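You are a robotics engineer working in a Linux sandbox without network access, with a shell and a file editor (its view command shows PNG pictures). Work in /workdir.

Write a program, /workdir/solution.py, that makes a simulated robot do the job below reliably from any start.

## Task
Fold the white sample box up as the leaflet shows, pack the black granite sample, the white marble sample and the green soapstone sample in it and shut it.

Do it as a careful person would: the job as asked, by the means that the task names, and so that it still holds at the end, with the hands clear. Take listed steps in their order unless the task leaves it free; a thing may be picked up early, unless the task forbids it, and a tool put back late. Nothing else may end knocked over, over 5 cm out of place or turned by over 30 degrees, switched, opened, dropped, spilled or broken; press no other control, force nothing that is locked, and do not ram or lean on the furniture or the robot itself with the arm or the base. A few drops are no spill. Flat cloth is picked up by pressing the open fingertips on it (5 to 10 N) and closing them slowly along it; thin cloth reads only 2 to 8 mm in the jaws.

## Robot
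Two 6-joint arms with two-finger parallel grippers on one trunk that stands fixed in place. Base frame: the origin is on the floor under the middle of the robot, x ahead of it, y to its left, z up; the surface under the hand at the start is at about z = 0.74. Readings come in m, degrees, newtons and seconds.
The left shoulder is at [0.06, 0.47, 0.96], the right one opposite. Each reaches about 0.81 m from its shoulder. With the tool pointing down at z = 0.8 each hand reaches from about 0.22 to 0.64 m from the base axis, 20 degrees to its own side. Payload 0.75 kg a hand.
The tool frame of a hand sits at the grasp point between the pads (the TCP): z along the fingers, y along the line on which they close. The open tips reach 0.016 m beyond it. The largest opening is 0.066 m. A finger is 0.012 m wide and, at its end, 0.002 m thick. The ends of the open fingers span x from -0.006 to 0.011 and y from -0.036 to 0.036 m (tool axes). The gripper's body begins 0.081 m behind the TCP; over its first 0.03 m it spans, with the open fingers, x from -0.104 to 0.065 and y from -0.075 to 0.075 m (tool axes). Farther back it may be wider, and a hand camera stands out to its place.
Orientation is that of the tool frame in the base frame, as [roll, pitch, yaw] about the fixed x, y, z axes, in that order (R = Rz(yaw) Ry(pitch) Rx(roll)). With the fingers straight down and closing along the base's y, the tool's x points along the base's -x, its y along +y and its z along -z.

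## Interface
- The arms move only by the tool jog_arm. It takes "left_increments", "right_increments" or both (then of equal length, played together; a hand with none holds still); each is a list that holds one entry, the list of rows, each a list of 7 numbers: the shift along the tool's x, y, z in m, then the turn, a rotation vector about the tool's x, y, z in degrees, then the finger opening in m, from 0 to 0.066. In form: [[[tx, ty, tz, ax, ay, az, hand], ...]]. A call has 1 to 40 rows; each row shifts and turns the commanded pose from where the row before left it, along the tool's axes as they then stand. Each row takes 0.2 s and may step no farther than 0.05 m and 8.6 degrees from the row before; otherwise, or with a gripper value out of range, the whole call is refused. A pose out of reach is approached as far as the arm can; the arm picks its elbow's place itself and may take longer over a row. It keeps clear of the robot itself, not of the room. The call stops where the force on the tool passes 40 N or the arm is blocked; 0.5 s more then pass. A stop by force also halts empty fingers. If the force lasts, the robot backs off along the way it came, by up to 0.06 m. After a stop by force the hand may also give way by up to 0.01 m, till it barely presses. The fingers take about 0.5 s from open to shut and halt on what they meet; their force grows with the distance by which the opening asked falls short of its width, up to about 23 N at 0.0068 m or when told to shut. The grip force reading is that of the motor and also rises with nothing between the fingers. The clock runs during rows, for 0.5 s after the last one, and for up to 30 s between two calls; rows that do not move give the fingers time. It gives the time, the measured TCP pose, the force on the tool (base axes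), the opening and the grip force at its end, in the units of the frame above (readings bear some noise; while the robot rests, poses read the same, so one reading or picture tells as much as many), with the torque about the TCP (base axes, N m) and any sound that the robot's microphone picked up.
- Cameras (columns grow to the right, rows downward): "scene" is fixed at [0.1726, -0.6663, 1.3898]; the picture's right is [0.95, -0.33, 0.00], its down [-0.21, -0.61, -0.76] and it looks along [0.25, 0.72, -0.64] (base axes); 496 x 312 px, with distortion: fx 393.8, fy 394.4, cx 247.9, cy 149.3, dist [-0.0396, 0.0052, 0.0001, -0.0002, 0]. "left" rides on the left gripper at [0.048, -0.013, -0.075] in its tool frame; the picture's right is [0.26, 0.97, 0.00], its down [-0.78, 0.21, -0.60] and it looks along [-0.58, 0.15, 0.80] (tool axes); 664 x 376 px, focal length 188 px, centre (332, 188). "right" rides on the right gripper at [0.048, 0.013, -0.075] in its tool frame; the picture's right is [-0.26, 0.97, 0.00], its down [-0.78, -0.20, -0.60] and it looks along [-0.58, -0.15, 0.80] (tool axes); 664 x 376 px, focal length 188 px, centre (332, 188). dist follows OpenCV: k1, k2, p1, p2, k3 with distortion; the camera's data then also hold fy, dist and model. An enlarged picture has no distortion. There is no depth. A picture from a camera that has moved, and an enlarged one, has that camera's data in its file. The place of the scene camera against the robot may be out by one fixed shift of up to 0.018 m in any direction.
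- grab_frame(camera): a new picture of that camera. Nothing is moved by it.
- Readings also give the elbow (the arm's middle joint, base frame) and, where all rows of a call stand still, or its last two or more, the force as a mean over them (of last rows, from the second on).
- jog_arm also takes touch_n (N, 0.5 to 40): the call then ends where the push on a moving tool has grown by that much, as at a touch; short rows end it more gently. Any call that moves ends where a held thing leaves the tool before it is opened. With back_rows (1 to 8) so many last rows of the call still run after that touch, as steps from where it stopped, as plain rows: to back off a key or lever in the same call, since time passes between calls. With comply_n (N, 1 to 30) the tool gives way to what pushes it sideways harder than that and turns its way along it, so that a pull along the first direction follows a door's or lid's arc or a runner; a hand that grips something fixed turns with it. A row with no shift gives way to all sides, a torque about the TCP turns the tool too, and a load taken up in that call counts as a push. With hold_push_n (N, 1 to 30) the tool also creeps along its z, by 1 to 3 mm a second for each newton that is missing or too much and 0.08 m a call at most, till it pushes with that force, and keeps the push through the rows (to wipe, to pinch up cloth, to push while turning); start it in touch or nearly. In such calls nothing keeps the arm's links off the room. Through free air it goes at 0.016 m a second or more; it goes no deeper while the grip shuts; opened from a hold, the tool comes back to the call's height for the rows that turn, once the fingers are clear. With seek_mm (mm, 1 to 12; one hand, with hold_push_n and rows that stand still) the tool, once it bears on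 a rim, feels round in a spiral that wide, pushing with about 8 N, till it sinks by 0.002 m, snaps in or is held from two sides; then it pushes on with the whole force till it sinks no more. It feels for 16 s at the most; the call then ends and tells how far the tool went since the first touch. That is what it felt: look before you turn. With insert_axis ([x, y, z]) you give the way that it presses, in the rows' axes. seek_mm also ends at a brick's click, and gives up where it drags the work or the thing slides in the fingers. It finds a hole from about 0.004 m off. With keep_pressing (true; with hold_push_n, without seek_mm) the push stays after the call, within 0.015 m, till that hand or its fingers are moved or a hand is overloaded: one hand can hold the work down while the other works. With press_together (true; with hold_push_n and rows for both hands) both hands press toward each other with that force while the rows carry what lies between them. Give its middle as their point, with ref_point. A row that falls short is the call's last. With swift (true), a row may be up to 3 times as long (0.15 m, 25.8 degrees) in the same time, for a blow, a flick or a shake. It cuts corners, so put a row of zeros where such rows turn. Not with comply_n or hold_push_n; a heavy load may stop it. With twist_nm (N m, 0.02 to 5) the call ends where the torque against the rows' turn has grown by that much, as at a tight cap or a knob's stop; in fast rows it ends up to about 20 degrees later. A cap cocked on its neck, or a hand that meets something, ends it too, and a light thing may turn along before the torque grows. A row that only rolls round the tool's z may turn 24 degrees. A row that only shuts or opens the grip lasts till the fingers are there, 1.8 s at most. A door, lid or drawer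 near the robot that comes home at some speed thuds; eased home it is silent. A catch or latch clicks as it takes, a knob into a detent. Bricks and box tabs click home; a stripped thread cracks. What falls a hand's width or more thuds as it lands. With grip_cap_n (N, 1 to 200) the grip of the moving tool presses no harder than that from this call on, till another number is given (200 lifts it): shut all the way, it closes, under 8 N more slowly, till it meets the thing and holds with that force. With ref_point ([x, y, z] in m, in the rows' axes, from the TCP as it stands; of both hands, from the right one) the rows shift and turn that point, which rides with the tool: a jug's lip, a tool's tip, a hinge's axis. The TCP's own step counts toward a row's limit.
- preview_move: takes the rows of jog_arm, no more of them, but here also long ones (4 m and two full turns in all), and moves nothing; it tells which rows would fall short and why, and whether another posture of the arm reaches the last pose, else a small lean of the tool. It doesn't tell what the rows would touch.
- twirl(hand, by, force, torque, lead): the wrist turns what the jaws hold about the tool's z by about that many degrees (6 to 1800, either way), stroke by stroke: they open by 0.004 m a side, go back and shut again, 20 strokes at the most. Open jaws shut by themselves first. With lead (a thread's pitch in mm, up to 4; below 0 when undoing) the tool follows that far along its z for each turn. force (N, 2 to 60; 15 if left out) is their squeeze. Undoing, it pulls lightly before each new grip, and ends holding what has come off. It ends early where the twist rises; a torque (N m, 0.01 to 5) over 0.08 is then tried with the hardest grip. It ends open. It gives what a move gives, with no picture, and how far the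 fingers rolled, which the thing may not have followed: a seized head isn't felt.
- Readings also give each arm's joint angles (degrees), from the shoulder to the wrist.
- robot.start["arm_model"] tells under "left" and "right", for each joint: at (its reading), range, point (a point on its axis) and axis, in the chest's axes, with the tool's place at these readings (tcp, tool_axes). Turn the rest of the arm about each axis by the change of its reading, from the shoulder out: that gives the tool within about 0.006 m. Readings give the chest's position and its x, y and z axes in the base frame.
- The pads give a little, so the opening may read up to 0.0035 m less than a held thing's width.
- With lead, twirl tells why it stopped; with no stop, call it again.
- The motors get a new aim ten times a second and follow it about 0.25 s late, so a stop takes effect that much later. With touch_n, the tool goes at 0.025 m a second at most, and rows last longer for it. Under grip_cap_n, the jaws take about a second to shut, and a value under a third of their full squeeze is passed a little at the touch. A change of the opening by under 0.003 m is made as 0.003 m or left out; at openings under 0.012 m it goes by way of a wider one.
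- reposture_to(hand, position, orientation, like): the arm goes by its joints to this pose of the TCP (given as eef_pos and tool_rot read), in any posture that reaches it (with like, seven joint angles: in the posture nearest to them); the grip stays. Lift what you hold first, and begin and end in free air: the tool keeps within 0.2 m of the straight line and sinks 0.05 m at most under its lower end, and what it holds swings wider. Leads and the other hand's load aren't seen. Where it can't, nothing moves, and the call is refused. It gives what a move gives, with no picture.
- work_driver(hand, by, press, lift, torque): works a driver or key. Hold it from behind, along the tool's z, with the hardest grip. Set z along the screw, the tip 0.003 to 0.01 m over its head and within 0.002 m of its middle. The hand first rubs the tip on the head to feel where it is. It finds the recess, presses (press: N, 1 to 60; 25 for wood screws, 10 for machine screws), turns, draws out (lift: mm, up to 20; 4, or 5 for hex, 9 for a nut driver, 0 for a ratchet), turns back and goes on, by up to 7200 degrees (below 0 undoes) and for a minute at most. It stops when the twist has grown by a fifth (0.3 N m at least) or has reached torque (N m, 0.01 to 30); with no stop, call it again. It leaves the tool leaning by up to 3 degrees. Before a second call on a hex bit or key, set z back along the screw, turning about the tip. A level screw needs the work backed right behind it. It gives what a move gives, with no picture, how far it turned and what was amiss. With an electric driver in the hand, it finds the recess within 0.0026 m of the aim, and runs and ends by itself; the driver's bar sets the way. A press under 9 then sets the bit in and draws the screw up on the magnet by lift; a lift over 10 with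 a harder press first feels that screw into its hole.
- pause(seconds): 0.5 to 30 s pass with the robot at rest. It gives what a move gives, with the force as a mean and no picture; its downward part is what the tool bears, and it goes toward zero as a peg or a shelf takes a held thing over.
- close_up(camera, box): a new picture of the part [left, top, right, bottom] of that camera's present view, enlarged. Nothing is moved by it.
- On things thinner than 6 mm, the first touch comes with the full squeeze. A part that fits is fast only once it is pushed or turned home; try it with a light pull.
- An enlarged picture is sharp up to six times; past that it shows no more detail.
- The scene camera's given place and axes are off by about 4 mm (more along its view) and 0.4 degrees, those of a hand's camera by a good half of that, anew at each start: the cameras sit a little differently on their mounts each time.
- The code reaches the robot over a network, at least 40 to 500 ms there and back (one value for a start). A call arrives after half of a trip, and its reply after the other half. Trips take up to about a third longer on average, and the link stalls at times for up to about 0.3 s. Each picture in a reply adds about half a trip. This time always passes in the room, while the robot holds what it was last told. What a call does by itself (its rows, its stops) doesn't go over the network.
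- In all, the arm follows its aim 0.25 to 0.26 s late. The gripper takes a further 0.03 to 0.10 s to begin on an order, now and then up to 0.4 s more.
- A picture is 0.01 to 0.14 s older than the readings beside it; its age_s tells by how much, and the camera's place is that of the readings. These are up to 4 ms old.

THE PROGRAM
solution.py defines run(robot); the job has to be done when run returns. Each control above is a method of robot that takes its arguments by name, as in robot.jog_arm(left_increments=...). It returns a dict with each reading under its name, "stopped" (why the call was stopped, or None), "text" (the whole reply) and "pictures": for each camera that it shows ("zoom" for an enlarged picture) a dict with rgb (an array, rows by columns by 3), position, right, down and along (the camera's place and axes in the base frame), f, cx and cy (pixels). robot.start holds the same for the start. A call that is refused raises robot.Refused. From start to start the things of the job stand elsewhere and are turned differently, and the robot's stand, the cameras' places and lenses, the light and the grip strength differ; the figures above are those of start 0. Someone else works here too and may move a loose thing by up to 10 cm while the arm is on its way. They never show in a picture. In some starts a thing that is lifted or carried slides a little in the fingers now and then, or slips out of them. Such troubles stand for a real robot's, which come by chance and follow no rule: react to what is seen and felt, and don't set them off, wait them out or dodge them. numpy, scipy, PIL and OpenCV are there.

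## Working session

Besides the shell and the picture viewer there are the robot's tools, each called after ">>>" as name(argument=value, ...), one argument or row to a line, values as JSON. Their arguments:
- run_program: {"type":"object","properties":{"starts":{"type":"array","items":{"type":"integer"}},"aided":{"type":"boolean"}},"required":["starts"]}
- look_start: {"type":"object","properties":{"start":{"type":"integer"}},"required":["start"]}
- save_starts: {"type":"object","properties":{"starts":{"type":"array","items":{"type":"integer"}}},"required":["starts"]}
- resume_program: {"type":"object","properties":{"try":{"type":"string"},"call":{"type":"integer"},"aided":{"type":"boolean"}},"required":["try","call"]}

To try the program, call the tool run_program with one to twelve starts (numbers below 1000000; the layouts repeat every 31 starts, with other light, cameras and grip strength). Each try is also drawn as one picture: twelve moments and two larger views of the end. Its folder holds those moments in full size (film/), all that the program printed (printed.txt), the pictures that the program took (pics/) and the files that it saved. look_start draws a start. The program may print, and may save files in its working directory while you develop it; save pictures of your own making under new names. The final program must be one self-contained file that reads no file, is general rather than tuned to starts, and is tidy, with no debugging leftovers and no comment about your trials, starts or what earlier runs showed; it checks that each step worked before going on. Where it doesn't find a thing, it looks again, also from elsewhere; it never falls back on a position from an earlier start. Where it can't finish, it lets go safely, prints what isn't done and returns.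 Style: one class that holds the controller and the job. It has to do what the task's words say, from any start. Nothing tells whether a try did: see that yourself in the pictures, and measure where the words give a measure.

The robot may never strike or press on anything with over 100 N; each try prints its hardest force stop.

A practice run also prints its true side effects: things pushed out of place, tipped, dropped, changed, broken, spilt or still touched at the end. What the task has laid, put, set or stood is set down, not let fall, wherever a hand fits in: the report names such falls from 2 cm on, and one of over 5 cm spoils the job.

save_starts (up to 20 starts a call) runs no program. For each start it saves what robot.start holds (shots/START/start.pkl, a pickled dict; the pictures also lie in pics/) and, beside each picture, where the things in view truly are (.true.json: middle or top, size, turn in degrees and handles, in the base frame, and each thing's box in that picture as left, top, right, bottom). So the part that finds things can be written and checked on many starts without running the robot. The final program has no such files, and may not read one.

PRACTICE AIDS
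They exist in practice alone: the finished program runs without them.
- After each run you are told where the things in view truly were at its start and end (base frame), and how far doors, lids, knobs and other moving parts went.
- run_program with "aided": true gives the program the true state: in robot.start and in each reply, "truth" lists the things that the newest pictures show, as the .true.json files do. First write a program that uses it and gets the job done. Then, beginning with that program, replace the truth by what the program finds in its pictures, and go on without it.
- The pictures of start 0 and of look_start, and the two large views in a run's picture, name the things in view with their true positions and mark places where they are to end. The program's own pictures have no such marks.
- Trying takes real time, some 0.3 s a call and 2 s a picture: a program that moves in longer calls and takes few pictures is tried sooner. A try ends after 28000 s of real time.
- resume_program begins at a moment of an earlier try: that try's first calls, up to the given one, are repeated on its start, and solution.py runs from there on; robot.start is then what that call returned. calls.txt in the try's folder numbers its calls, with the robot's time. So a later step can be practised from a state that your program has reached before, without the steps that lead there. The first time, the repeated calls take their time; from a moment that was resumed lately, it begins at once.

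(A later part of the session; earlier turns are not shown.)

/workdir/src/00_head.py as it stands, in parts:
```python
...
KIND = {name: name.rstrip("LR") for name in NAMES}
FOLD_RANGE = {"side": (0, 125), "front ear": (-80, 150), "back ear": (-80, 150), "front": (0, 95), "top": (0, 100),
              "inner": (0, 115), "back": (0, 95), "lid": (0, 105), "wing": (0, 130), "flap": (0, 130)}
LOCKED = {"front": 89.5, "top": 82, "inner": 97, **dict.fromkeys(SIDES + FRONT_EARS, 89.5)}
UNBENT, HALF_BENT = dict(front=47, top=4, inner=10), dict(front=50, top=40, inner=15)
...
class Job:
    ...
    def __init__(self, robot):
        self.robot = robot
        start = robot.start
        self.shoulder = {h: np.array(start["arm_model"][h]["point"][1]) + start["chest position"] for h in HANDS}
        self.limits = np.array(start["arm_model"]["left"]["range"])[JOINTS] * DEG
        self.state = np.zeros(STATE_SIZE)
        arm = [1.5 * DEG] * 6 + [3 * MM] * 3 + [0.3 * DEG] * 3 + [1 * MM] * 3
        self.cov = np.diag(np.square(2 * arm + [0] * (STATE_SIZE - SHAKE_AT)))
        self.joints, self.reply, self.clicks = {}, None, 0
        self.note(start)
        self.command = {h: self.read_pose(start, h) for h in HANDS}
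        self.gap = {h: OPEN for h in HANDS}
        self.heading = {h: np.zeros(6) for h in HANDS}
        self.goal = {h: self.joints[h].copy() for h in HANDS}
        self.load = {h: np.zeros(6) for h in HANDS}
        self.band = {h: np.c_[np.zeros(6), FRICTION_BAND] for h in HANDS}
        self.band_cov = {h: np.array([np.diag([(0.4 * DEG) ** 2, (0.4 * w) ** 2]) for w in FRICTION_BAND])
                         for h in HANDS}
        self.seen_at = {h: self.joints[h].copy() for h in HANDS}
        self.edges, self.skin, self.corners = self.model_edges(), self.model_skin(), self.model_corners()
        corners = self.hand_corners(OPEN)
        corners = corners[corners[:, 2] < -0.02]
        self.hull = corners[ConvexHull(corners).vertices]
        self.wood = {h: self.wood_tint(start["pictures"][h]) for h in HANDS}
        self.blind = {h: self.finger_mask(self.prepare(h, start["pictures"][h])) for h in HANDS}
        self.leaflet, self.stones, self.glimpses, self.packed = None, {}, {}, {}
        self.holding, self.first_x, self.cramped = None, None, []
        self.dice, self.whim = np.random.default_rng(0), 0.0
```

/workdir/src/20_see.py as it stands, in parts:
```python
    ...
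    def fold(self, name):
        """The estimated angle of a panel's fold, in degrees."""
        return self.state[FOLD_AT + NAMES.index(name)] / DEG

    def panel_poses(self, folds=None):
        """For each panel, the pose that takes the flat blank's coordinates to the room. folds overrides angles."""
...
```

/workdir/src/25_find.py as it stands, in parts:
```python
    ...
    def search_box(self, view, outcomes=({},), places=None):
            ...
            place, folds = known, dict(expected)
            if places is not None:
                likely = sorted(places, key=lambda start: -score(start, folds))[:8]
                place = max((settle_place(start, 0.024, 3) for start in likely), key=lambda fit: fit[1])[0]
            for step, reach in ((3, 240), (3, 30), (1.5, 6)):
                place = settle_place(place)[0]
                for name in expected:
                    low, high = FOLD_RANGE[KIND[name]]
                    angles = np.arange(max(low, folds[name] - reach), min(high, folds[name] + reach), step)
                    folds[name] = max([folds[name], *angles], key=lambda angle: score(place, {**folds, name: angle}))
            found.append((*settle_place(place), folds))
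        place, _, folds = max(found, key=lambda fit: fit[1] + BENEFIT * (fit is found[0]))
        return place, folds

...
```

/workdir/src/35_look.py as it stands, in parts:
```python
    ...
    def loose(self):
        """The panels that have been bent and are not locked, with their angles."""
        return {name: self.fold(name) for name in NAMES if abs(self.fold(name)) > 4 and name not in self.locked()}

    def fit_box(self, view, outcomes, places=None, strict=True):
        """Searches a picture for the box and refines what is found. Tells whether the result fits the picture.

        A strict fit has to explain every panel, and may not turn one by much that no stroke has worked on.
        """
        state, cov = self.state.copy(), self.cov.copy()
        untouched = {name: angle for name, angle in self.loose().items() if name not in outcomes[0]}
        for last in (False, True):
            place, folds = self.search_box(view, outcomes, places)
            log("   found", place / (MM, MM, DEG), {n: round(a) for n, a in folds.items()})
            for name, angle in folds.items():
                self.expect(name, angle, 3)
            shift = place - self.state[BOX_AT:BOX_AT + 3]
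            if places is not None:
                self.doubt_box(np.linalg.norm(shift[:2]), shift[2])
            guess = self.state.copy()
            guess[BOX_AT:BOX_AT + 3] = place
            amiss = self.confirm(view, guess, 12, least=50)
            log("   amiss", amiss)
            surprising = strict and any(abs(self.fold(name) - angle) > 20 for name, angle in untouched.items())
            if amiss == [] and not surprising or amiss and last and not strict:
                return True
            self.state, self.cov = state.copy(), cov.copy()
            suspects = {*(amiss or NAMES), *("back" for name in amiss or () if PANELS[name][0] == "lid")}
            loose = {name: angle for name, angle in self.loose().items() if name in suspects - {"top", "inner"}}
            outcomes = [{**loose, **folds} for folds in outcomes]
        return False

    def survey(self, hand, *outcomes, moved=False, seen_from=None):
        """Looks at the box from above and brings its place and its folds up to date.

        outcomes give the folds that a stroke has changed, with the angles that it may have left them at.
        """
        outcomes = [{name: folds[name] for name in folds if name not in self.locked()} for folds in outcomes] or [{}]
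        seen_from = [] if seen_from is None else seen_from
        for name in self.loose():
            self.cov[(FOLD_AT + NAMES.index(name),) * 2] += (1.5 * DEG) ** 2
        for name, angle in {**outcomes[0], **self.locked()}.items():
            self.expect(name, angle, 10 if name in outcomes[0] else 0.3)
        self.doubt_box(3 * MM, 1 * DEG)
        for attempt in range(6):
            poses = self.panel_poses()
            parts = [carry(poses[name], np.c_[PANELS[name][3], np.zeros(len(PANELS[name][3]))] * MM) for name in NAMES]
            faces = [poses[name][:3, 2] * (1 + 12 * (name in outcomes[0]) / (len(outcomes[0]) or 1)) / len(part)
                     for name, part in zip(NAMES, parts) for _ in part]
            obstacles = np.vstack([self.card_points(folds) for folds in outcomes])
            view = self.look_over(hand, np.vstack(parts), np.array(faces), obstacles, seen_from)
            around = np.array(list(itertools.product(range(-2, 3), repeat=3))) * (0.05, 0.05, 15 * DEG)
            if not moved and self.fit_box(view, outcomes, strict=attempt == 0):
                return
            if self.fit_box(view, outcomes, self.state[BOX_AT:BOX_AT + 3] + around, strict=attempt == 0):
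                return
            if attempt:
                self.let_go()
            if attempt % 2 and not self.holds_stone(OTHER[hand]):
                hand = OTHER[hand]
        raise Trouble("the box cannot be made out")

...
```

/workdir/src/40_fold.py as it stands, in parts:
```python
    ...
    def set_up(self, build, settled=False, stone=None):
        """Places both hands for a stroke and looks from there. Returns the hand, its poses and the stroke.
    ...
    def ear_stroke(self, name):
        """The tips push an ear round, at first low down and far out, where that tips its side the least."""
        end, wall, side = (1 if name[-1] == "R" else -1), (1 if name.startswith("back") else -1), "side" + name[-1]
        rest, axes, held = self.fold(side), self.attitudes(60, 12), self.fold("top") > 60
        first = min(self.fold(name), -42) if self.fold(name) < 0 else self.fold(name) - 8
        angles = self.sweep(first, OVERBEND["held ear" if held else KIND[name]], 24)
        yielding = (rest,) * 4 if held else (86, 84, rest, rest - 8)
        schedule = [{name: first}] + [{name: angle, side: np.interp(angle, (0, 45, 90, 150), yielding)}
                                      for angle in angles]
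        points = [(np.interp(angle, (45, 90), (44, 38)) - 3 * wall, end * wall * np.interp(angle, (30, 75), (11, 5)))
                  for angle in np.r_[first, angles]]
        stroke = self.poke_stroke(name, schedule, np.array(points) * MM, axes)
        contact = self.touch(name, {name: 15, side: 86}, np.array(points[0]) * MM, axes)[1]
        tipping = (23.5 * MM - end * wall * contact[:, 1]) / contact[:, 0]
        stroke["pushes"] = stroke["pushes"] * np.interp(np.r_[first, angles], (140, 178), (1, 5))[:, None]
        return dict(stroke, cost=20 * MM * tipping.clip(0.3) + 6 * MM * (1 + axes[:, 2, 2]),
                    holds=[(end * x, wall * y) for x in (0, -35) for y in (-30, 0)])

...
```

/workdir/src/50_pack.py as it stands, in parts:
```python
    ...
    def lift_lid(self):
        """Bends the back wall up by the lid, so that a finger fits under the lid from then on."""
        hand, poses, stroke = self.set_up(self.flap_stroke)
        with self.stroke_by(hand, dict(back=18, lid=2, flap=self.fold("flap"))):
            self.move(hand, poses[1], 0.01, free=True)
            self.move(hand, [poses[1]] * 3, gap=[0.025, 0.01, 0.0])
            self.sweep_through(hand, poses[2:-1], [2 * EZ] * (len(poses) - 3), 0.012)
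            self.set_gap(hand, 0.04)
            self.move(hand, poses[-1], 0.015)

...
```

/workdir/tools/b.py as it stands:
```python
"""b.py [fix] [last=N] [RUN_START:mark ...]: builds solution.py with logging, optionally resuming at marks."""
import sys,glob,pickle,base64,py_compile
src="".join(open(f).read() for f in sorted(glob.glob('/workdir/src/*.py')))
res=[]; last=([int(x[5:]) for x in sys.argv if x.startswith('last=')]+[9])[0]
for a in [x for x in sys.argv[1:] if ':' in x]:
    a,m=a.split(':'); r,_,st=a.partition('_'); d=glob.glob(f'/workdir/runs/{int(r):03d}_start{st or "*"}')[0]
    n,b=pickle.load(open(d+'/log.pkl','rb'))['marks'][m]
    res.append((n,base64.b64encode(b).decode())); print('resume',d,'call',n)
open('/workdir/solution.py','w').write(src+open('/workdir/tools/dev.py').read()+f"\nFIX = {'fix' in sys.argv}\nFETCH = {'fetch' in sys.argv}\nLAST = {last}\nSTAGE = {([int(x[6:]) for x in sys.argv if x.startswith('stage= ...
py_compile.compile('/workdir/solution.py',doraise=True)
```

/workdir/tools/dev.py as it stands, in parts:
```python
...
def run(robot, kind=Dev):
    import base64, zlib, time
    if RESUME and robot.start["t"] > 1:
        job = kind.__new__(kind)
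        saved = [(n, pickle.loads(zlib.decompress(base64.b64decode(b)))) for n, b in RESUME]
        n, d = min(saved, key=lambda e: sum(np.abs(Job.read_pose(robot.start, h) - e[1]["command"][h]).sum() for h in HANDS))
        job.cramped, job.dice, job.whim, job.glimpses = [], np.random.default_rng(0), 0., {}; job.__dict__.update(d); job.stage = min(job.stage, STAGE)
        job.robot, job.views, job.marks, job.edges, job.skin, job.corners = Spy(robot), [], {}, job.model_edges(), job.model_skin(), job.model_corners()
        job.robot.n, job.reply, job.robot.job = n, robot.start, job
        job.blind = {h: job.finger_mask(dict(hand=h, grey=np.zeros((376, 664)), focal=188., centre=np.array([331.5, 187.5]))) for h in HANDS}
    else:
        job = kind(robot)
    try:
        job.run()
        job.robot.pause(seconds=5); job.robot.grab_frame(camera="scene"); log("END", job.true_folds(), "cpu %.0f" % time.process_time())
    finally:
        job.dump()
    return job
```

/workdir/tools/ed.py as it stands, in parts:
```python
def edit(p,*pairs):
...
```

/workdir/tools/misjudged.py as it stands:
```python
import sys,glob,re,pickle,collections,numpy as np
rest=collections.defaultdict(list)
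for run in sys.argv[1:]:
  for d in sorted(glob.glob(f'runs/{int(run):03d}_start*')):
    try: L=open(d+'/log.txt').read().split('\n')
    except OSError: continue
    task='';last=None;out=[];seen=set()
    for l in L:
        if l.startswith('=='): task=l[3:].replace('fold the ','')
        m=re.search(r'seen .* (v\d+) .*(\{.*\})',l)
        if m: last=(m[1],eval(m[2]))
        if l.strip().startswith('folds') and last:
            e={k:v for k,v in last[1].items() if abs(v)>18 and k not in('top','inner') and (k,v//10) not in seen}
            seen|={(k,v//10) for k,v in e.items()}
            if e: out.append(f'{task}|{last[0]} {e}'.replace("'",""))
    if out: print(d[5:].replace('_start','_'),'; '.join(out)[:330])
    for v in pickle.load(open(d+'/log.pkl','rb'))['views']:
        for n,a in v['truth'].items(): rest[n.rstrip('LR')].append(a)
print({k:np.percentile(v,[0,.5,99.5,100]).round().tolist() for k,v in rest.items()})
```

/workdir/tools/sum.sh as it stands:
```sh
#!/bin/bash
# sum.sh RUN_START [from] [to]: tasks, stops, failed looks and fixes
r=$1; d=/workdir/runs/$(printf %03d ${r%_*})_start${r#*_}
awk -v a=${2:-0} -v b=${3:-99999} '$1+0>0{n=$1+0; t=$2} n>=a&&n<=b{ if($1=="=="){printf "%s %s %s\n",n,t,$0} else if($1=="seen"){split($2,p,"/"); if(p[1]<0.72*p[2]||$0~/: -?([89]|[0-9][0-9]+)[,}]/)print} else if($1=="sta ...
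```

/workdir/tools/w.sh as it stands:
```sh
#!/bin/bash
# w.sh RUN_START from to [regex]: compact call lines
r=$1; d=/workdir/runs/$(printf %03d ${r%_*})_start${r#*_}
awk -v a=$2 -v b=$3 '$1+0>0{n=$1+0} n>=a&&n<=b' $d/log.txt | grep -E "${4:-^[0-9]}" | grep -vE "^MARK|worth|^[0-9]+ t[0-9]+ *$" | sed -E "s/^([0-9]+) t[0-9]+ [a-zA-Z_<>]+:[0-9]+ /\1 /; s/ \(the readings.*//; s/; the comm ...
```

```bash
cd /workdir; grep -n "fit_box\|search_box" src/*.py tools/dev.py | cut -c1-160; python3 - <<'E'
import sys; sys.path.insert(0,'tools')
from ed import edit
edit('src/00_head.py',
 ('''"front ear": (-80, 150), "back ear": (-80, 150)''','''"front ear": (-80, 115), "back ear": (-80, 115)'''),
 ('''LOCKED = {''','''MOST_EXCESS = 70  # degrees by which a panel may be found folded farther than a stroke is meant to leave it
LOCKED = {'''),
 ('''        self.holding, self.first_x, self.cramped = None, None, []''','''        self.holding, self.first_x, self.cramped, self.doubted = None, None, [], {}'''))
edit('src/25_find.py',
 ('''                    angles = np.arange(max(low, folds[name] - reach), min(high, folds[name] + reach), step)''',
  '''                    high = min(high, folds[name] + reach, expected[name] + MOST_EXCESS)
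                    angles = np.arange(max(low, folds[name] - reach), high, step)'''))
edit('src/35_look.py',
 ('''        A strict fit has to explain every panel, and may not turn one by much that no stroke has worked on.
''','''        A strict fit has to explain every panel, and may not turn one by much that no stroke has worked on:
        such a panel is noted as doubted, for the next picture to be aimed at.
'''),
 ('''            surprising = strict and any(abs(self.fold(name) - angle) > 20 for name, angle in untouched.items())
            if amiss == [] and not surprising or amiss and last and not strict:
                return True
''','''            turned = {name: angle for name, angle in untouched.items() if strict and abs(self.fold(name) - angle) > 20}
            if amiss == [] and not turned or amiss and last and not strict:
                return True
            self.doubted.update(turned)
'''),
 ('''        seen_from = [] if seen_from is None else seen_from
        for name in self.loose():''','''        seen_from, self.doubted = [] if seen_from is None else seen_from, {}
        for name in self.loose():'''),
 ('''        for attempt in range(6):
            poses = self.panel_poses()
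''','''        for attempt in range(6):
            outcomes, poses = [{**self.doubted, **folds} for folds in outcomes], self.panel_poses()
'''))
edit('src/50_pack.py',('''        hand, poses, stroke = self.set_up(self.flap_stroke)''','''        hand, poses, _ = self.set_up(self.flap_stroke)'''))
edit('tools/dev.py',('job.cramped, job.dice, job.whim, job.glimpses = [], np.random.default_rng(0), 0., {}','job.cramped, job.dice, job.whim, job.glimpses, job.doubted = [], np.random.default_rng(0), 0., {}, {}'))
E
grep -n "stroke_by\|self.survey(" src/*.py | cut -c1-190; python3 tools/b.py; python3 tools/fake.py 3 | tail -2
```

```text
src/25_find.py:102:    def search_box(self, view, outcomes=({},), places=None):
src/35_look.py:72:    def fit_box(self, view, outcomes, places=None, strict=True):
src/35_look.py:80:            place, folds = self.search_box(view, outcomes, places)
src/35_look.py:120:            if not moved and self.fit_box(view, outcomes, strict=attempt == 0):
src/35_look.py:122:            if self.fit_box(view, outcomes, self.state[BOX_AT:BOX_AT + 3] + around, strict=attempt == 0):
src/35_look.py:189:            for k, value in enumerate(self.search_box(views[0], places=places)[0]):
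tools/dev.py:77:    def fit_box(s, view, outcomes=({},), *a, **k):
tools/dev.py:79:        return super().fit_box(view, outcomes, *a, **k)
src/35_look.py:133:    def stroke_by(self, hand, *outcomes):
src/35_look.py:142:        self.survey(hand, *outcomes)
src/35_look.py:209:                self.survey(hand, seen_from=seen_from)
src/40_fold.py:138:        self.survey(hand, {name: max(self.fold(name), 85)}, moved=True)
src/40_fold.py:213:        self.survey(OTHER[lid_hand], moved=True)
src/40_fold.py:289:                self.survey(hand, moved=amiss is None)
src/40_fold.py:372:            self.survey(hand, bent)
src/40_fold.py:447:        with self.stroke_by(hand, rest):
src/40_fold.py:550:        with self.stroke_by(hand, UNBENT, HALF_BENT, SPRUNG) as outcomes:
src/40_fold.py:616:        with self.stroke_by(hand, TUCKED, SPRUNG):
src/40_fold.py:623:        with self.stroke_by(hand, TUCKED, SPRUNG):
src/40_fold.py:681:        with self.stroke_by(hand, {side: max(self.fold(side) - 8, 62), name: 92 if self.fold("top") > 60 else 82}):
src/50_pack.py:116:                self.survey(OTHER[hand], moved=True)
src/50_pack.py:151:        with self.stroke_by(hand, dict(back=18, lid=2, flap=self.fold("flap"))):
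src/50_pack.py:212:        with self.stroke_by(OTHER[hand], dict(back=88, lid=93, flap=86), *ajar):
src/50_pack.py:215:            self.survey(hand, *ajar, {name: self.fold(name) for name in ajar[0]})
src/60_job.py:63:                return self.survey(hand)
The box is folded, packed and shut.
3 cpu 54 t 1080 moves 5 drags 4 tight [-2.2, 1.9, 0.7, 0.9, 1.5]
```

>>> run_program(
  starts=[262],
  aided=true,
)

```text
start 262: the program ran to its end; ended at 1284 s after 507 calls; force stops 1, the hardest at 40 N; side effects: none; picture: runs/074_start262/film.png
truly, at the start (base frame, m): white sample box middle [0.42, 0.112, 0.741], turned 155.0 degrees; black granite sample middle [0.318, 0.325, 0.749], turned -14.0 degrees; white sample box inside top [0.42, 0.111, 0.743], turned 155.0 degrees; white marble sample middle [0.629, 0.296, 0.749], turned 39.0 degrees; green soapstone sample middle [0.403, -0.268, 0.749], turned 126.0 degrees; white sample box right front ear middle [0.34, 0.257, 0.741], turned to -0.0 degrees (shut 90.0, open 0.0); white sample box lid middle [0.342, -0.054, 0.741], turned to -0.0 degrees (shut 90.0, open 0.0); white sample box right lid wing middle [0.229, -0.003, 0.741], turned to 0.0 degrees (shut 90.0, open 0.0); white sample box lid flap middle [0.306, -0.13, 0.741], turned to 0.0 degrees (shut 90.0, open 0.0); white sample box right side middle [0.299, 0.169, 0.741], turned to 0.0 degrees (shut 90.0, open 0.0); white sample box back wall middle [0.38, 0.027, 0.741], turned to -0.0 degrees (shut 90.0, open 0.0); white sample box right back ear middle [0.259, 0.085, 0.741], turned to 0.0 degrees (shut 90.0, open 0.0); white sample box front wall middle [0.461, 0.197, 0.741], turned to -0.0 degrees (shut 90.0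, open 0.0); white sample box wall top middle [0.472, 0.221, 0.741], turned to -0.0 degrees (shut 90.0, open 0.0); white sample box inner wall middle [0.482, 0.244, 0.741], turned to 0.0 degrees (shut 90.0, open 0.0); white sample box left lid wing middle [0.453, -0.109, 0.741], turned to 0.0 degrees (shut 90.0, open 0.0)
truly, at the end (base frame, m): white sample box inside top [0.402, 0.049, 0.743], turned -147.0 degrees; white sample box wall top middle [0.363, 0.108, 0.787], turned to 89.8 degrees (shut 90.0, open 0.0); white sample box front wall middle [0.362, 0.111, 0.764], turned to 89.3 degrees (shut 90.0, open 0.0); white sample box inner wall middle [0.365, 0.105, 0.764], turned to 89.3 degrees (shut 90.0, open 0.0); white sample box left side middle [0.494, 0.112, 0.764], turned to 89.5 degrees (shut 90.0, open 0.0); white sample box lid middle [0.404, 0.047, 0.783], turned to 93.0 degrees (shut 90.0, open 0.0); white sample box right back ear middle [0.367, -0.054, 0.764], turned to 89.5 degrees (shut 90.0, open 0.0); white sample box right lid wing middle [0.316, -0.009, 0.766], turned to 99.7 degrees (shut 90.0, open 0.0); white sample box right side middle [0.308, -0.011, 0.764], turned to 89.5 degrees (shut 90.0, open 0.0); white sample box back wall middle [0.44, -0.009, 0.764], turned to 89.8 degrees (shut 90.0, open 0.0)
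truly, parts that move: white sample box right front ear turns from 90 (shut) to 0 (open) degrees: -0 at the start, -45.5 to 159.9 on the way, 89.6 at the end; white sample box lid turns from 90 (shut) to 0 (open) degrees: -0 at the start, -2 to 93 on the way, 93 at the end; white sample box right lid wing turns from 90 (shut) to 0 (open) degrees: 0 at the start, 0 to 172 on the way, 99.7 at the end; white sample box lid flap turns from 90 (shut) to 0 (open) degrees: 0 at the start, 0 to 130.8 on the way, 87.1 at the end; white sample box right side turns from 90 (shut) to 0 (open) degrees: 0 at the start, 0 to 150.4 on the way, 89.5 at the end; white sample box back wall turns from 90 (shut) to 0 (open) degrees: -0 at the start, -0.8 to 90.7 on the way, 89.8 at the end; white sample box right back ear turns from 90 (shut) to 0 (open) degrees: 0 at the start, -45.4 to 172 on the way, 89.5 at the end; white sample box front wall turns from 90 (shut) to 0 (open) degrees: -0 at the start, -0.1 to 92 on the way, 89.3 at the end
The box is folded, packed and shut.
```

```bash
cd /workdir; W=150 bash tools/w.sh 74_262 88 112 'found|amiss|folds|=='; python3 tools/misjudged.py 74 | head -3 | cut -c1-300; bash tools/sum.sh 74_262 | cut -c1-170 | grep -v "^ seen\|stone err" | head -40
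```

```text
 found [382.1 52.8 145.3] {sideL: 87, feL: 1, beL: -39}
 amiss []
 folds {sideR: 84, feR: -19, beR: -20, sideL: 91, beL: -42}
== place the box 0
== fold the feR 0
 found [385.9 51.1 145.2] {sideR: 74, feR: 84}
 amiss []
 folds {sideR: 73, feR: 84, beR: -19, sideL: 91, beL: -42}
== fold the feL 0
074_262 sideL 0|v14 {front earL: 43}
{'front': [0.0, 0.0, 90.0, 90.0], 'top': [0.0, 0.0, 90.0, 90.0], 'inner': [0.0, 0.0, 100.0, 100.0], 'back': [-0.0, -0.0, 90.0, 91.0], 'lid': [-2.0, -2.0, 84.0, 93.0], 'flap': [0.0, 0.0, 85.0, 87.0], 'side': [0.0, 0.0, 92.0, 92.0], 'front ear': [-42.0, -42.0, 90.0, 90.0], 'back ear': [-42.0, -42.0, 9
15 t32 sideR 0;
37 hook L tip 70,2,21 miss 2,2,10 F -1,0,4 g20.5 sideR=150.4 front earR=-45.5 back earR=-45.4 box 423,112,155 !! left force at 40 N
46 t105 == place the box 0;
 station [419.9 112.3 155.6] [380. 50. 145.] -4.25 1.65
57 t132 sideL 0;
91 t211 == place the box 0; 92 t214 front earR 0;
107 t265 front earL 0;
120 t302 back earL 0; 135 t344 back earR 0;
 station [384.8 52. 144.9] [480. 100. 145.] -8.57 0.64
159 t408 inner 0; 189 t483 == tuck the inner wall down 0;
 station [479.8 97.4 145.2] [420. 100. 145.] -3.45 2.67
227 nudge L tip -18,-66,10 miss 2,1,1 F 2,-0,0 g12.2 front=89.5 top=77.7 inner=101.2 !! left held thing left the tool; the commanded pose is now the measured one
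231 nudge L tip -21,-66,8 miss -1,2,1 F 4,1,20 g8.8 !! heard: click, click
241 t616 == click the tabs home 0;
248 t634 back earL 0;
261 t678 back earR 0;
274 t713 == place the box 0;
 station [427.4 100.8 145. ] [480. 100. 145.] 4.00 5.71
287 t758 wingL 0;
317 t823 wingR 0;
351 t916 flap 0;
382 t997 == place the box 0;
 station [485.1 101.6 145.7] [400. 50. 215.] 3.74 4.69
394 t1039 == pack the black granite sample 0;
406 t1063 == pack the black granite sample 1;
424 t1098 == pack the white marble sample 0;
440 t1127 == pack the green soapstone sample 0;
457 t1160 == lift the lid 0;
471 t1195 == shut the lid 0;
END {front: 89.3, top: 89.8, inner: 89.3, back: 89.8, lid: 93.0, flap: 87.1, sideR: 89.5, wingR: 99.7, sideL: 89.5} cpu 76
```

```bash
cd /workdir; python3 - <<'E'
import sys; sys.path.insert(0,'tools')
from ed import edit
edit('src/40_fold.py',('first = min(self.fold(name), -42) if self.fold(name) < 0 else self.fold(name) - 8','first = min(self.fold(name), -42) if self.fold(name) < 45 else self.fold(name) - 8'))
E
python3 tools/b.py; python3 tools/fake.py 14 | tail -1; python3 tools/wrap.py; python3 tools/final.py; cp solution.py tools/final_075.py; rm -rf src_v75; cp -r src src_v75; diff tools/final_071.py solution.py | grep '^>' | cut -c1-140
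```

```text
14 cpu 74 t 1140 moves 9 drags 0 tight [-3.7, -5.2, -17.9, -9.9, 1.4, 0.0]
2466 lines; long: 0 log: 0
> FOLD_RANGE = {"side": (0, 125), "front ear": (-80, 115), "back ear": (-80, 115), "front": (0, 95), "top": (0, 100),
> MOST_EXCESS = 70  # degrees by which a panel may be found folded farther than a stroke is meant to leave it
>         self.holding, self.first_x, self.cramped, self.doubted = None, None, [], {}
>                     high = min(high, folds[name] + reach, expected[name] + MOST_EXCESS)
>                     angles = np.arange(max(low, folds[name] - reach), high, step)
>         A strict fit has to explain every panel, and may not turn one by much that no stroke has worked on:
>         such a panel is noted as doubted, for the next picture to be aimed at.
>             turned = {name: angle for name, angle in untouched.items() if strict and abs(self.fold(name) - angle) > 20}
>             if amiss == [] and not turned or amiss and last and not strict:
>             self.doubted.update(turned)
>         seen_from, self.doubted = [] if seen_from is None else seen_from, {}
>             outcomes, poses = [{**self.doubted, **folds} for folds in outcomes], self.panel_poses()
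>         first = min(self.fold(name), -42) if self.fold(name) < 45 else self.fold(name) - 8
>         hand, poses, _ = self.set_up(self.flap_stroke)
```

>>> run_program(
  starts=[286,293,296,298,299,301,302,303,304,305,307,308],
  aided=false,
)

```text
start 286: the program ran to its end; ended at 1201 s after 531 calls; force stops 2, the hardest at 40 N; side effects: none; picture: runs/075_start286/film.png
truly, at the start (base frame, m): white sample box middle [0.368, 0.106, 0.741], turned 146.0 degrees; black granite sample middle [0.489, 0.392, 0.749], turned 154.0 degrees; white sample box inside top [0.367, 0.104, 0.743], turned 146.0 degrees; white marble sample middle [0.349, 0.346, 0.749], turned -96.0 degrees; green soapstone sample middle [0.317, -0.328, 0.749], turned 23.0 degrees; white sample box right front ear middle [0.312, 0.261, 0.741], turned to -0.0 degrees (shut 90.0, open 0.0); white sample box inner wall middle [0.45, 0.226, 0.741], turned to -0.0 degrees (shut 90.0, open 0.0); white sample box wall top middle [0.436, 0.205, 0.741], turned to -0.0 degrees (shut 90.0, open 0.0); white sample box right side middle [0.257, 0.182, 0.741], turned to 0.0 degrees (shut 90.0, open 0.0); white sample box front wall middle [0.421, 0.184, 0.741], turned to -0.0 degrees (shut 90.0, open 0.0); white sample box back wall middle [0.314, 0.028, 0.741], turned to -0.0 degrees (shut 90.0, open 0.0); white sample box lid middle [0.264, -0.045, 0.741], turned to -0.0 degrees (shut 90.0, open 0.0); white sample box lid flap middle [0.216, -0.115, 0.741], turned to 0.0 degrees (shut 90.0, open 0.0); white sample box right lid wing middle [0.16, 0.023, 0.741], turned to 0.0 degrees (shut 90.0, open 0.0); white sample box left lid wing middle [0.365, -0.118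, 0.741], turned to 0.0 degrees (shut 90.0, open 0.0); white sample box right back ear middle [0.204, 0.104, 0.741], turned to 0.0 degrees (shut 90.0, open 0.0)
truly, at the end (base frame, m): white sample box inside top [0.408, 0.045, 0.743], turned -173.0 degrees; white sample box wall top middle [0.4, 0.115, 0.787], turned to 90.6 degrees (shut 90.0, open 0.0); white sample box front wall middle [0.399, 0.118, 0.764], turned to 89.3 degrees (shut 90.0, open 0.0); white sample box lid flap middle [0.401, 0.106, 0.762], turned to 84.2 degrees (shut 90.0, open 0.0); white sample box lid middle [0.409, 0.04, 0.783], turned to 95.4 degrees (shut 90.0, open 0.0); white sample box right side middle [0.297, 0.033, 0.764], turned to 89.7 degrees (shut 90.0, open 0.0); white sample box right lid wing middle [0.306, 0.029, 0.766], turned to 100.4 degrees (shut 90.0, open 0.0); white sample box back wall middle [0.417, -0.025, 0.764], turned to 87.4 degrees (shut 90.0, open 0.0); white sample box left side middle [0.519, 0.06, 0.764], turned to 89.7 degrees (shut 90.0, open 0.0)
truly, parts that move: white sample box right front ear turns from 90 (shut) to 0 (open) degrees: -0 at the start, -48.1 to 167.1 on the way, 89.6 at the end; white sample box inner wall turns from 90 (shut) to 0 (open) degrees: -0 at the start, -0.1 to 102.3 on the way, 88.5 at the end; white sample box wall top turns from 90 (shut) to 0 (open) degrees: -0 at the start, -0 to 96.8 on the way, 90.6 at the end; white sample box right side turns from 90 (shut) to 0 (open) degrees: 0 at the start, 0 to 151.1 on the way, 89.7 at the end; white sample box front wall turns from 90 (shut) to 0 (open) degrees: -0 at the start, -0.1 to 90.6 on the way, 89.3 at the end; white sample box back wall turns from 90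 (shut) to 0 (open) degrees: -0 at the start, -0.6 to 90.7 on the way, 87.4 at the end; white sample box lid turns from 90 (shut) to 0 (open) degrees: -0 at the start, -1.6 to 95.4 on the way, 95.4 at the end; white sample box lid flap turns from 90 (shut) to 0 (open) degrees: 0 at the start, 0 to 136.9 on the way, 84.2 at the end
The box is folded, packed and shut.

start 293: the program ran to its end; ended at 1211 s after 517 calls; force stops 2, the hardest at 40 N; side effects: none; picture: runs/075_start293/film.png
truly, at the start (base frame, m): white sample box middle [0.42, 0.112, 0.741], turned 155.0 degrees; black granite sample middle [0.318, 0.325, 0.749], turned -14.0 degrees; white sample box inside top [0.42, 0.111, 0.743], turned 155.0 degrees; white marble sample middle [0.629, 0.296, 0.749], turned 39.0 degrees; green soapstone sample middle [0.403, -0.268, 0.749], turned 126.0 degrees; white sample box lid middle [0.342, -0.054, 0.741], turned to -0.0 degrees (shut 90.0, open 0.0); white sample box lid flap middle [0.306, -0.13, 0.741], turned to 0.0 degrees (shut 90.0, open 0.0); white sample box back wall middle [0.38, 0.027, 0.741], turned to -0.0 degrees (shut 90.0, open 0.0); white sample box left lid wing middle [0.453, -0.109, 0.741], turned to 0.0 degrees (shut 90.0, open 0.0); white sample box right lid wing middle [0.229, -0.003, 0.741], turned to 0.0 degrees (shut 90.0, open 0.0); white sample box right front ear middle [0.34, 0.257, 0.741], turned to -0.0 degrees (shut 90.0, open 0.0); white sample box left back ear middle [0.501, -0.03, 0.741], turned to 0.0 degrees (shut 90.0, open 0.0); white sample box right back ear middle [0.259, 0.085, 0.741], turned to 0.0 degrees (shut 90.0, open 0.0); white sample box right side middle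 [0.299, 0.169, 0.741], turned to 0.0 degrees (shut 90.0, open 0.0); white sample box inner wall middle [0.482, 0.244, 0.741], turned to 0.0 degrees (shut 90.0, open 0.0); white sample box wall top middle [0.472, 0.221, 0.741], turned to -0.0 degrees (shut 90.0, open 0.0)
truly, at the end (base frame, m): white sample box inside top [0.404, 0.05, 0.743], turned -146.0 degrees; white sample box wall top middle [0.365, 0.108, 0.786], turned to 92.7 degrees (shut 90.0, open 0.0); white sample box front wall middle [0.363, 0.111, 0.764], turned to 89.4 degrees (shut 90.0, open 0.0); white sample box inner wall middle [0.367, 0.105, 0.764], turned to 86.4 degrees (shut 90.0, open 0.0); white sample box lid flap middle [0.37, 0.101, 0.765], turned to 85.7 degrees (shut 90.0, open 0.0); white sample box left side middle [0.496, 0.113, 0.764], turned to 89.6 degrees (shut 90.0, open 0.0); white sample box lid middle [0.407, 0.045, 0.785], turned to 93.9 degrees (shut 90.0, open 0.0); white sample box right back ear middle [0.369, -0.054, 0.764], turned to 89.5 degrees (shut 90.0, open 0.0); white sample box right lid wing middle [0.319, -0.01, 0.768], turned to 99.4 degrees (shut 90.0, open 0.0); white sample box right side middle [0.31, -0.011, 0.764], turned to 89.6 degrees (shut 90.0, open 0.0); white sample box back wall middle [0.443, -0.009, 0.764], turned to 87.3 degrees (shut 90.0, open 0.0)
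truly, parts that move: white sample box lid turns from 90 (shut) to 0 (open) degrees: -0 at the start, -2.3 to 94.1 on the way, 93.9 at the end; white sample box lid flap turns from 90 (shut) to 0 (open) degrees: 0 at the start, 0 to 129 on the way, 85.7 at the end; white sample box back wall turns from 90 (shut) to 0 (open) degrees: -0 at the start, -0.4 to 90.7 on the way, 87.3 at the end; white sample box left lid wing turns from 90 (shut) to 0 (open) degrees: 0 at the start, 0 to 172 on the way, 99.2 at the end; white sample box right lid wing turns from 90 (shut) to 0 (open) degrees: 0 at the start, 0 to 172 on the way, 99.4 at the end; white sample box right front ear turns from 90 (shut) to 0 (open) degrees: -0 at the start, -45.3 to 167.2 on the way, 89.6 at the end; white sample box left back ear turns from 90 (shut) to 0 (open) degrees: 0 at the start, -77.4 to 172 on the way, 89.5 at the end; white sample box right back ear turns from 90 (shut) to 0 (open) degrees: 0 at the start, -45.2 to 172 on the way, 89.5 at the end
The box is folded, packed and shut.

start 296: the program ran to its end; ended at 1199 s after 481 calls; force stops 2, the hardest at 44 N; side effects: none; picture: runs/075_start296/film.png
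truly, at the start (base frame, m): white sample box middle [0.405, 0.047, 0.741], turned 157.0 degrees; black granite sample middle [0.562, 0.27, 0.749], turned 145.0 degrees; white sample box inside top [0.404, 0.046, 0.743], turned 157.0 degrees; white marble sample middle [0.573, 0.407, 0.749], turned -57.0 degrees; green soapstone sample middle [0.431, -0.325, 0.749], turned -50.0 degrees; white sample box lid middle [0.333, -0.122, 0.741], turned to -0.0 degrees (shut 90.0, open 0.0); white sample box back wall middle [0.368, -0.04, 0.741], turned to -0.0 degrees (shut 90.0, open 0.0); white sample box lid flap middle [0.3, -0.199, 0.741], turned to 0.0 degrees (shut 90.0, open 0.0); white sample box right lid wing middle [0.218, -0.076, 0.741], turned to 0.0 degrees (shut 90.0, open 0.0); white sample box right back ear middle [0.245, 0.013, 0.741], turned to 0.0 degrees (shut 90.0, open 0.0); white sample box left lid wing middle [0.446, -0.173, 0.741], turned to 0.0 degrees (shut 90.0, open 0.0); white sample box left back ear middle [0.492, -0.092, 0.741], turned to 0.0 degrees (shut 90.0, open 0.0); white sample box right side middle [0.282, 0.1, 0.741], turned to 0.0 degrees (shut 90.0, open 0.0); white sample box left side middle [0.529, -0.005, 0.741], turned to 0.0 degrees (shut 90.0, open 0.0); white sample box front wall middle [0.442, 0.134, 0.741], turned to -0.0 degrees (shut 90.0, open 0.0); white sample box right front ear middle [0.32, 0.189, 0.741], turned to -0.0 degrees (shut 90.0, open 0.0)
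truly, at the end (base frame, m): white sample box inside top [0.399, 0.06, 0.743], turned 179.0 degrees; white sample box wall top middle [0.4, 0.131, 0.787], turned to 89.4 degrees (shut 90.0, open 0.0); white sample box front wall middle [0.4, 0.134, 0.764], turned to 89.3 degrees (shut 90.0, open 0.0); white sample box inner wall middle [0.4, 0.127, 0.765], turned to 89.7 degrees (shut 90.0, open 0.0); white sample box right side middle [0.288, 0.063, 0.764], turned to 89.5 degrees (shut 90.0, open 0.0); white sample box lid middle [0.399, 0.055, 0.785], turned to 94.2 degrees (shut 90.0, open 0.0); white sample box right lid wing middle [0.295, 0.058, 0.768], turned to 99.9 degrees (shut 90.0, open 0.0); white sample box back wall middle [0.399, -0.011, 0.764], turned to 87.4 degrees (shut 90.0, open 0.0); white sample box left side middle [0.511, 0.061, 0.764], turned to 89.5 degrees (shut 90.0, open 0.0)
truly, parts that move: white sample box lid turns from 90 (shut) to 0 (open) degrees: -0 at the start, -1.5 to 94.2 on the way, 94.2 at the end; white sample box back wall turns from 90 (shut) to 0 (open) degrees: -0 at the start, -0.1 to 90.8 on the way, 87.4 at the end; white sample box lid flap turns from 90 (shut) to 0 (open) degrees: 0 at the start, 0 to 129 on the way, 85.4 at the end; white sample box right lid wing turns from 90 (shut) to 0 (open) degrees: 0 at the start, 0 to 172 on the way, 99.9 at the end; white sample box right back ear turns from 90 (shut) to 0 (open) degrees: 0 at the start, -41.7 to 172 on the way, 89.6 at the end; white sample box left lid wing turns from 90 (shut) to 0 (open) degrees: 0 at the start, 0 to 172 on the way, 100.1 at the end; white sample box left back ear turns from 90 (shut) to 0 (open) degrees: 0 at the start, -77.3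 to 172 on the way, 89.5 at the end; white sample box right side turns from 90 (shut) to 0 (open) degrees: 0 at the start, 0 to 150.1 on the way, 89.5 at the end
The box is folded, packed and shut.

start 298: the program ran to its end; ended at 1264 s after 517 calls; force stops 1, the hardest at 40 N; side effects: none; picture: runs/075_start298/film.png
truly, at the start (base frame, m): white sample box middle [0.368, 0.119, 0.741], turned 159.0 degrees; black granite sample middle [0.441, 0.441, 0.749], turned -4.0 degrees; white sample box inside top [0.368, 0.117, 0.743], turned 159.0 degrees; white marble sample middle [0.641, 0.346, 0.749], turned -14.0 degrees; green soapstone sample middle [0.324, -0.306, 0.749], turned -70.0 degrees; white sample box lid middle [0.304, -0.053, 0.741], turned to -0.0 degrees (shut 90.0, open 0.0); white sample box inner wall middle [0.42, 0.255, 0.741], turned to -0.0 degrees (shut 90.0, open 0.0); white sample box wall top middle [0.411, 0.231, 0.741], turned to -0.0 degrees (shut 90.0, open 0.0); white sample box right front ear middle [0.277, 0.257, 0.741], turned to -0.0 degrees (shut 90.0, open 0.0); white sample box lid flap middle [0.274, -0.132, 0.741], turned to 0.0 degrees (shut 90.0, open 0.0); white sample box back wall middle [0.335, 0.031, 0.741], turned to -0.0 degrees (shut 90.0, open 0.0); white sample box front wall middle [0.402, 0.207, 0.741], turned to -0.0 degrees (shut 90.0, open 0.0); white sample box left lid wing middle [0.419, -0.099, 0.741], turned to 0.0 degrees (shut 90.0, open 0.0); white sample box left back ear middle [0.461, -0.016, 0.741], turned to 0.0 degrees (shut 90.0, open 0.0); white sample box right side middle [0.243, 0.166, 0.741], turned to 0.0 degrees (shut 90.0, open 0.0); white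 sample box left side middle [0.494, 0.072, 0.741], turned to 0.0 degrees (shut 90.0, open 0.0)
truly, at the end (base frame, m): white sample box inside top [0.403, 0.051, 0.743], turned -173.0 degrees; white sample box wall top middle [0.394, 0.121, 0.787], turned to 89.9 degrees (shut 90.0, open 0.0); white sample box front wall middle [0.394, 0.124, 0.764], turned to 89.3 degrees (shut 90.0, open 0.0); white sample box inner wall middle [0.395, 0.117, 0.764], turned to 89.2 degrees (shut 90.0, open 0.0); white sample box lid flap middle [0.395, 0.113, 0.768], turned to 86.6 degrees (shut 90.0, open 0.0); white sample box lid middle [0.403, 0.046, 0.786], turned to 92.9 degrees (shut 90.0, open 0.0); white sample box right lid wing middle [0.3, 0.036, 0.77], turned to 100.0 degrees (shut 90.0, open 0.0); white sample box right side middle [0.292, 0.039, 0.764], turned to 89.6 degrees (shut 90.0, open 0.0); white sample box back wall middle [0.412, -0.019, 0.764], turned to 87.3 degrees (shut 90.0, open 0.0); white sample box left side middle [0.513, 0.067, 0.764], turned to 89.6 degrees (shut 90.0, open 0.0)
truly, parts that move: white sample box lid turns from 90 (shut) to 0 (open) degrees: -0 at the start, -1.5 to 93.1 on the way, 92.9 at the end; white sample box inner wall turns from 90 (shut) to 0 (open) degrees: -0 at the start, -0.1 to 109.5 on the way, 89.2 at the end; white sample box wall top turns from 90 (shut) to 0 (open) degrees: -0 at the start, -0 to 97.7 on the way, 89.9 at the end; white sample box right front ear turns from 90 (shut) to 0 (open) degrees: -0 at the start, -44.7 to 161.1 on the way, 89.6 at the end; white sample box lid flap turns from 90 (shut) to 0 (open) degrees: 0 at the start, 0 to 131.5 on the way, 86.6 at the end; white sample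 box back wall turns from 90 (shut) to 0 (open) degrees: -0 at the start, -0.4 to 90.7 on the way, 87.3 at the end; white sample box front wall turns from 90 (shut) to 0 (open) degrees: -0 at the start, -0.1 to 90.7 on the way, 89.3 at the end; white sample box left lid wing turns from 90 (shut) to 0 (open) degrees: 0 at the start, 0 to 172 on the way, 99.5 at the end
The box is folded, packed and shut.

start 299: the program ran to its end; ended at 1299 s after 492 calls; force stops 2, the hardest at 40 N; side effects: none; picture: runs/075_start299/film.png
truly, at the start (base frame, m): white sample box middle [0.396, 0.148, 0.741], turned 177.0 degrees; black granite sample middle [0.333, 0.367, 0.749], turned -150.0 degrees; white sample box inside top [0.395, 0.146, 0.743], turned 177.0 degrees; white marble sample middle [0.608, 0.276, 0.749], turned 126.0 degrees; green soapstone sample middle [0.339, -0.402, 0.749], turned -141.0 degrees; white sample box right lid wing middle [0.263, -0.032, 0.741], turned to 0.0 degrees (shut 90.0, open 0.0); white sample box lid middle [0.387, -0.035, 0.741], turned to -0.0 degrees (shut 90.0, open 0.0); white sample box front wall middle [0.4, 0.242, 0.741], turned to -0.0 degrees (shut 90.0, open 0.0); white sample box wall top middle [0.401, 0.268, 0.741], turned to -0.0 degrees (shut 90.0, open 0.0); white sample box lid flap middle [0.383, -0.12, 0.741], turned to 0.0 degrees (shut 90.0, open 0.0); white sample box right back ear middle [0.257, 0.06, 0.741], turned to 0.0 degrees (shut 90.0, open 0.0); white sample box inner wall middle [0.402, 0.293, 0.741], turned to 0.0 degrees (shut 90.0, open 0.0); white sample box right front ear middle [0.266, 0.251, 0.741], turned to -0.0 degrees (shut 90.0, open 0.0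); white sample box right side middle [0.262, 0.154, 0.741], turned to 0.0 degrees (shut 90.0, open 0.0); white sample box back wall middle [0.391, 0.054, 0.741], turned to -0.0 degrees (shut 90.0, open 0.0); white sample box left front ear middle [0.534, 0.238, 0.741], turned to -0.0 degrees (shut 90.0, open 0.0)
truly, at the end (base frame, m): white sample box inside top [0.405, 0.048, 0.743], turned 179.0 degrees; white sample box wall top middle [0.406, 0.119, 0.786], turned to 90.9 degrees (shut 90.0, open 0.0); white sample box front wall middle [0.406, 0.122, 0.764], turned to 89.4 degrees (shut 90.0, open 0.0); white sample box inner wall middle [0.406, 0.115, 0.764], turned to 88.2 degrees (shut 90.0, open 0.0); white sample box lid flap middle [0.406, 0.11, 0.765], turned to 85.6 degrees (shut 90.0, open 0.0); white sample box right side middle [0.293, 0.053, 0.764], turned to 89.7 degrees (shut 90.0, open 0.0); white sample box right lid wing middle [0.301, 0.048, 0.768], turned to 100.3 degrees (shut 90.0, open 0.0); white sample box lid middle [0.404, 0.043, 0.785], turned to 94.0 degrees (shut 90.0, open 0.0); white sample box back wall middle [0.403, -0.022, 0.764], turned to 87.5 degrees (shut 90.0, open 0.0); white sample box left side middle [0.516, 0.047, 0.764], turned to 91.2 degrees (shut 90.0, open 0.0)
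truly, parts that move: white sample box right lid wing turns from 90 (shut) to 0 (open) degrees: 0 at the start, 0 to 172 on the way, 100.3 at the end; white sample box lid turns from 90 (shut) to 0 (open) degrees: -0 at the start, -1.9 to 94.1 on the way, 94 at the end; white sample box front wall turns from 90 (shut) to 0 (open) degrees: -0 at the start, -4.6 to 92.9 on the way, 89.4 at the end; white sample box wall top turns from 90 (shut) to 0 (open) degrees: -0 at the start, -0 to 96.7 on the way, 90.9 at the end; white sample box lid flap turns from 90 (shut) to 0 (open) degrees: 0 at the start, 0 to 129 on the way, 85.6 at the end; white sample box right back ear turns from 90 (shut) to 0 (open) degrees: 0 at the start, -40 to 172 on the way, 90.8 at the end; white sample box inner wall turns from 90 (shut) to 0 (open) degrees: 0 at the start, 0 to 110.4 on the way, 88.2 at the end; white sample box right front ear turns from 90 (shut) to 0 (open) degrees: -0 at the start, -40.1 to 159.3 on the way, 89.6 at the end
The box is folded, packed and shut.

start 301: the program ran to its end; ended at 1122 s after 457 calls; force stops 1, the hardest at 40 N; side effects: none; picture: runs/075_start301/film.png
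truly, at the start (base frame, m): white sample box middle [0.435, 0.043, 0.741], turned 162.0 degrees; black granite sample middle [0.296, 0.261, 0.749], turned 86.0 degrees; white sample box inside top [0.434, 0.041, 0.743], turned 162.0 degrees; white marble sample middle [0.408, 0.303, 0.749], turned 115.0 degrees; green soapstone sample middle [0.44, -0.349, 0.749], turned 155.0 degrees; white sample box right lid wing middle [0.26, -0.096, 0.741], turned to 0.0 degrees (shut 90.0, open 0.0); white sample box right back ear middle [0.279, -0.005, 0.741], turned to 0.0 degrees (shut 90.0, open 0.0); white sample box right front ear middle [0.337, 0.176, 0.741], turned to -0.0 degrees (shut 90.0, open 0.0); white sample box inner wall middle [0.479, 0.181, 0.741], turned to 0.0 degrees (shut 90.0, open 0.0); white sample box lid middle [0.379, -0.132, 0.741], turned to -0.0 degrees (shut 90.0, open 0.0); white sample box wall top middle [0.472, 0.157, 0.741], turned to -0.0 degrees (shut 90.0, open 0.0); white sample box back wall middle [0.406, -0.047, 0.741], turned to -0.0 degrees (shut 90.0, open 0.0); white sample box front wall middle [0.464, 0.133, 0.741], turned to -0.0 degrees (shut 90.0, open 0.0); white sample box lid flap middle [0.353, -0.212, 0.741], turned to 0.0 degrees (shut 90.0, open 0.0); white sample box right side middle [0.307, 0.084, 0.741], turned to 0.0 degrees (shut 90.0, open 0.0); white sample box left lid wing middle [0.496, -0.172, 0.741], turned to 0.0 degrees (shut 90.0, open 0.0)
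truly, at the end (base frame, m): white sample box middle [0.442, 0.053, 0.741], turned 180.0 degrees; white sample box inside top [0.442, 0.051, 0.743], turned 180.0 degrees; white sample box wall top middle [0.442, 0.121, 0.787], turned to 89.1 degrees (shut 90.0, open 0.0); white sample box front wall middle [0.442, 0.125, 0.764], turned to 89.3 degrees (shut 90.0, open 0.0); white sample box inner wall middle [0.442, 0.118, 0.765], turned to 90.0 degrees (shut 90.0, open 0.0); white sample box lid flap middle [0.442, 0.113, 0.762], turned to 84.2 degrees (shut 90.0, open 0.0); white sample box right side middle [0.33, 0.053, 0.764], turned to 89.7 degrees (shut 90.0, open 0.0); white sample box right lid wing middle [0.338, 0.048, 0.766], turned to 99.4 degrees (shut 90.0, open 0.0); white sample box lid middle [0.442, 0.046, 0.783], turned to 95.4 degrees (shut 90.0, open 0.0); white sample box right back ear middle [0.355, -0.015, 0.764], turned to 89.5 degrees (shut 90.0, open 0.0); white sample box back wall middle [0.442, -0.02, 0.764], turned to 87.4 degrees (shut 90.0, open 0.0); white sample box left side middle [0.553, 0.052, 0.764], turned to 89.7 degrees (shut 90.0, open 0.0)
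truly, parts that move: white sample box right lid wing turns from 90 (shut) to 0 (open) degrees: 0 at the start, 0 to 172 on the way, 99.4 at the end; white sample box right back ear turns from 90 (shut) to 0 (open) degrees: 0 at the start, -56.9 to 172 on the way, 89.5 at the end; white sample box right front ear turns from 90 (shut) to 0 (open) degrees: -0 at the start, -56.9 to 171.3 on the way, 89.6 at the end; white sample box inner wall turns from 90 (shut) to 0 (open) degrees: 0 at the start, -0.1 to 110.4 on the way, 90 at the end; white sample box lid turns from 90 (shut) to 0 (open) degrees: -0 at the start, -1.4 to 95.4 on the way, 95.4 at the end; white sample box wall top turns from 90 (shut) to 0 (open) degrees: -0 at the start, -0.1 to 97 on the way, 89.1 at the end; white sample box back wall turns from 90 (shut) to 0 (open) degrees: -0 at the start, -0.2 to 90.7 on the way, 87.4 at the end; white sample box front wall turns from 90 (shut) to 0 (open) degrees: -0 at the start, -0.1 to 91 on the way, 89.3 at the end
The box is folded, packed and shut.

start 302: the program ran to its end; ended at 1374 s after 502 calls; force stops 1, the hardest at 40 N; side effects: none; picture: runs/075_start302/film.png
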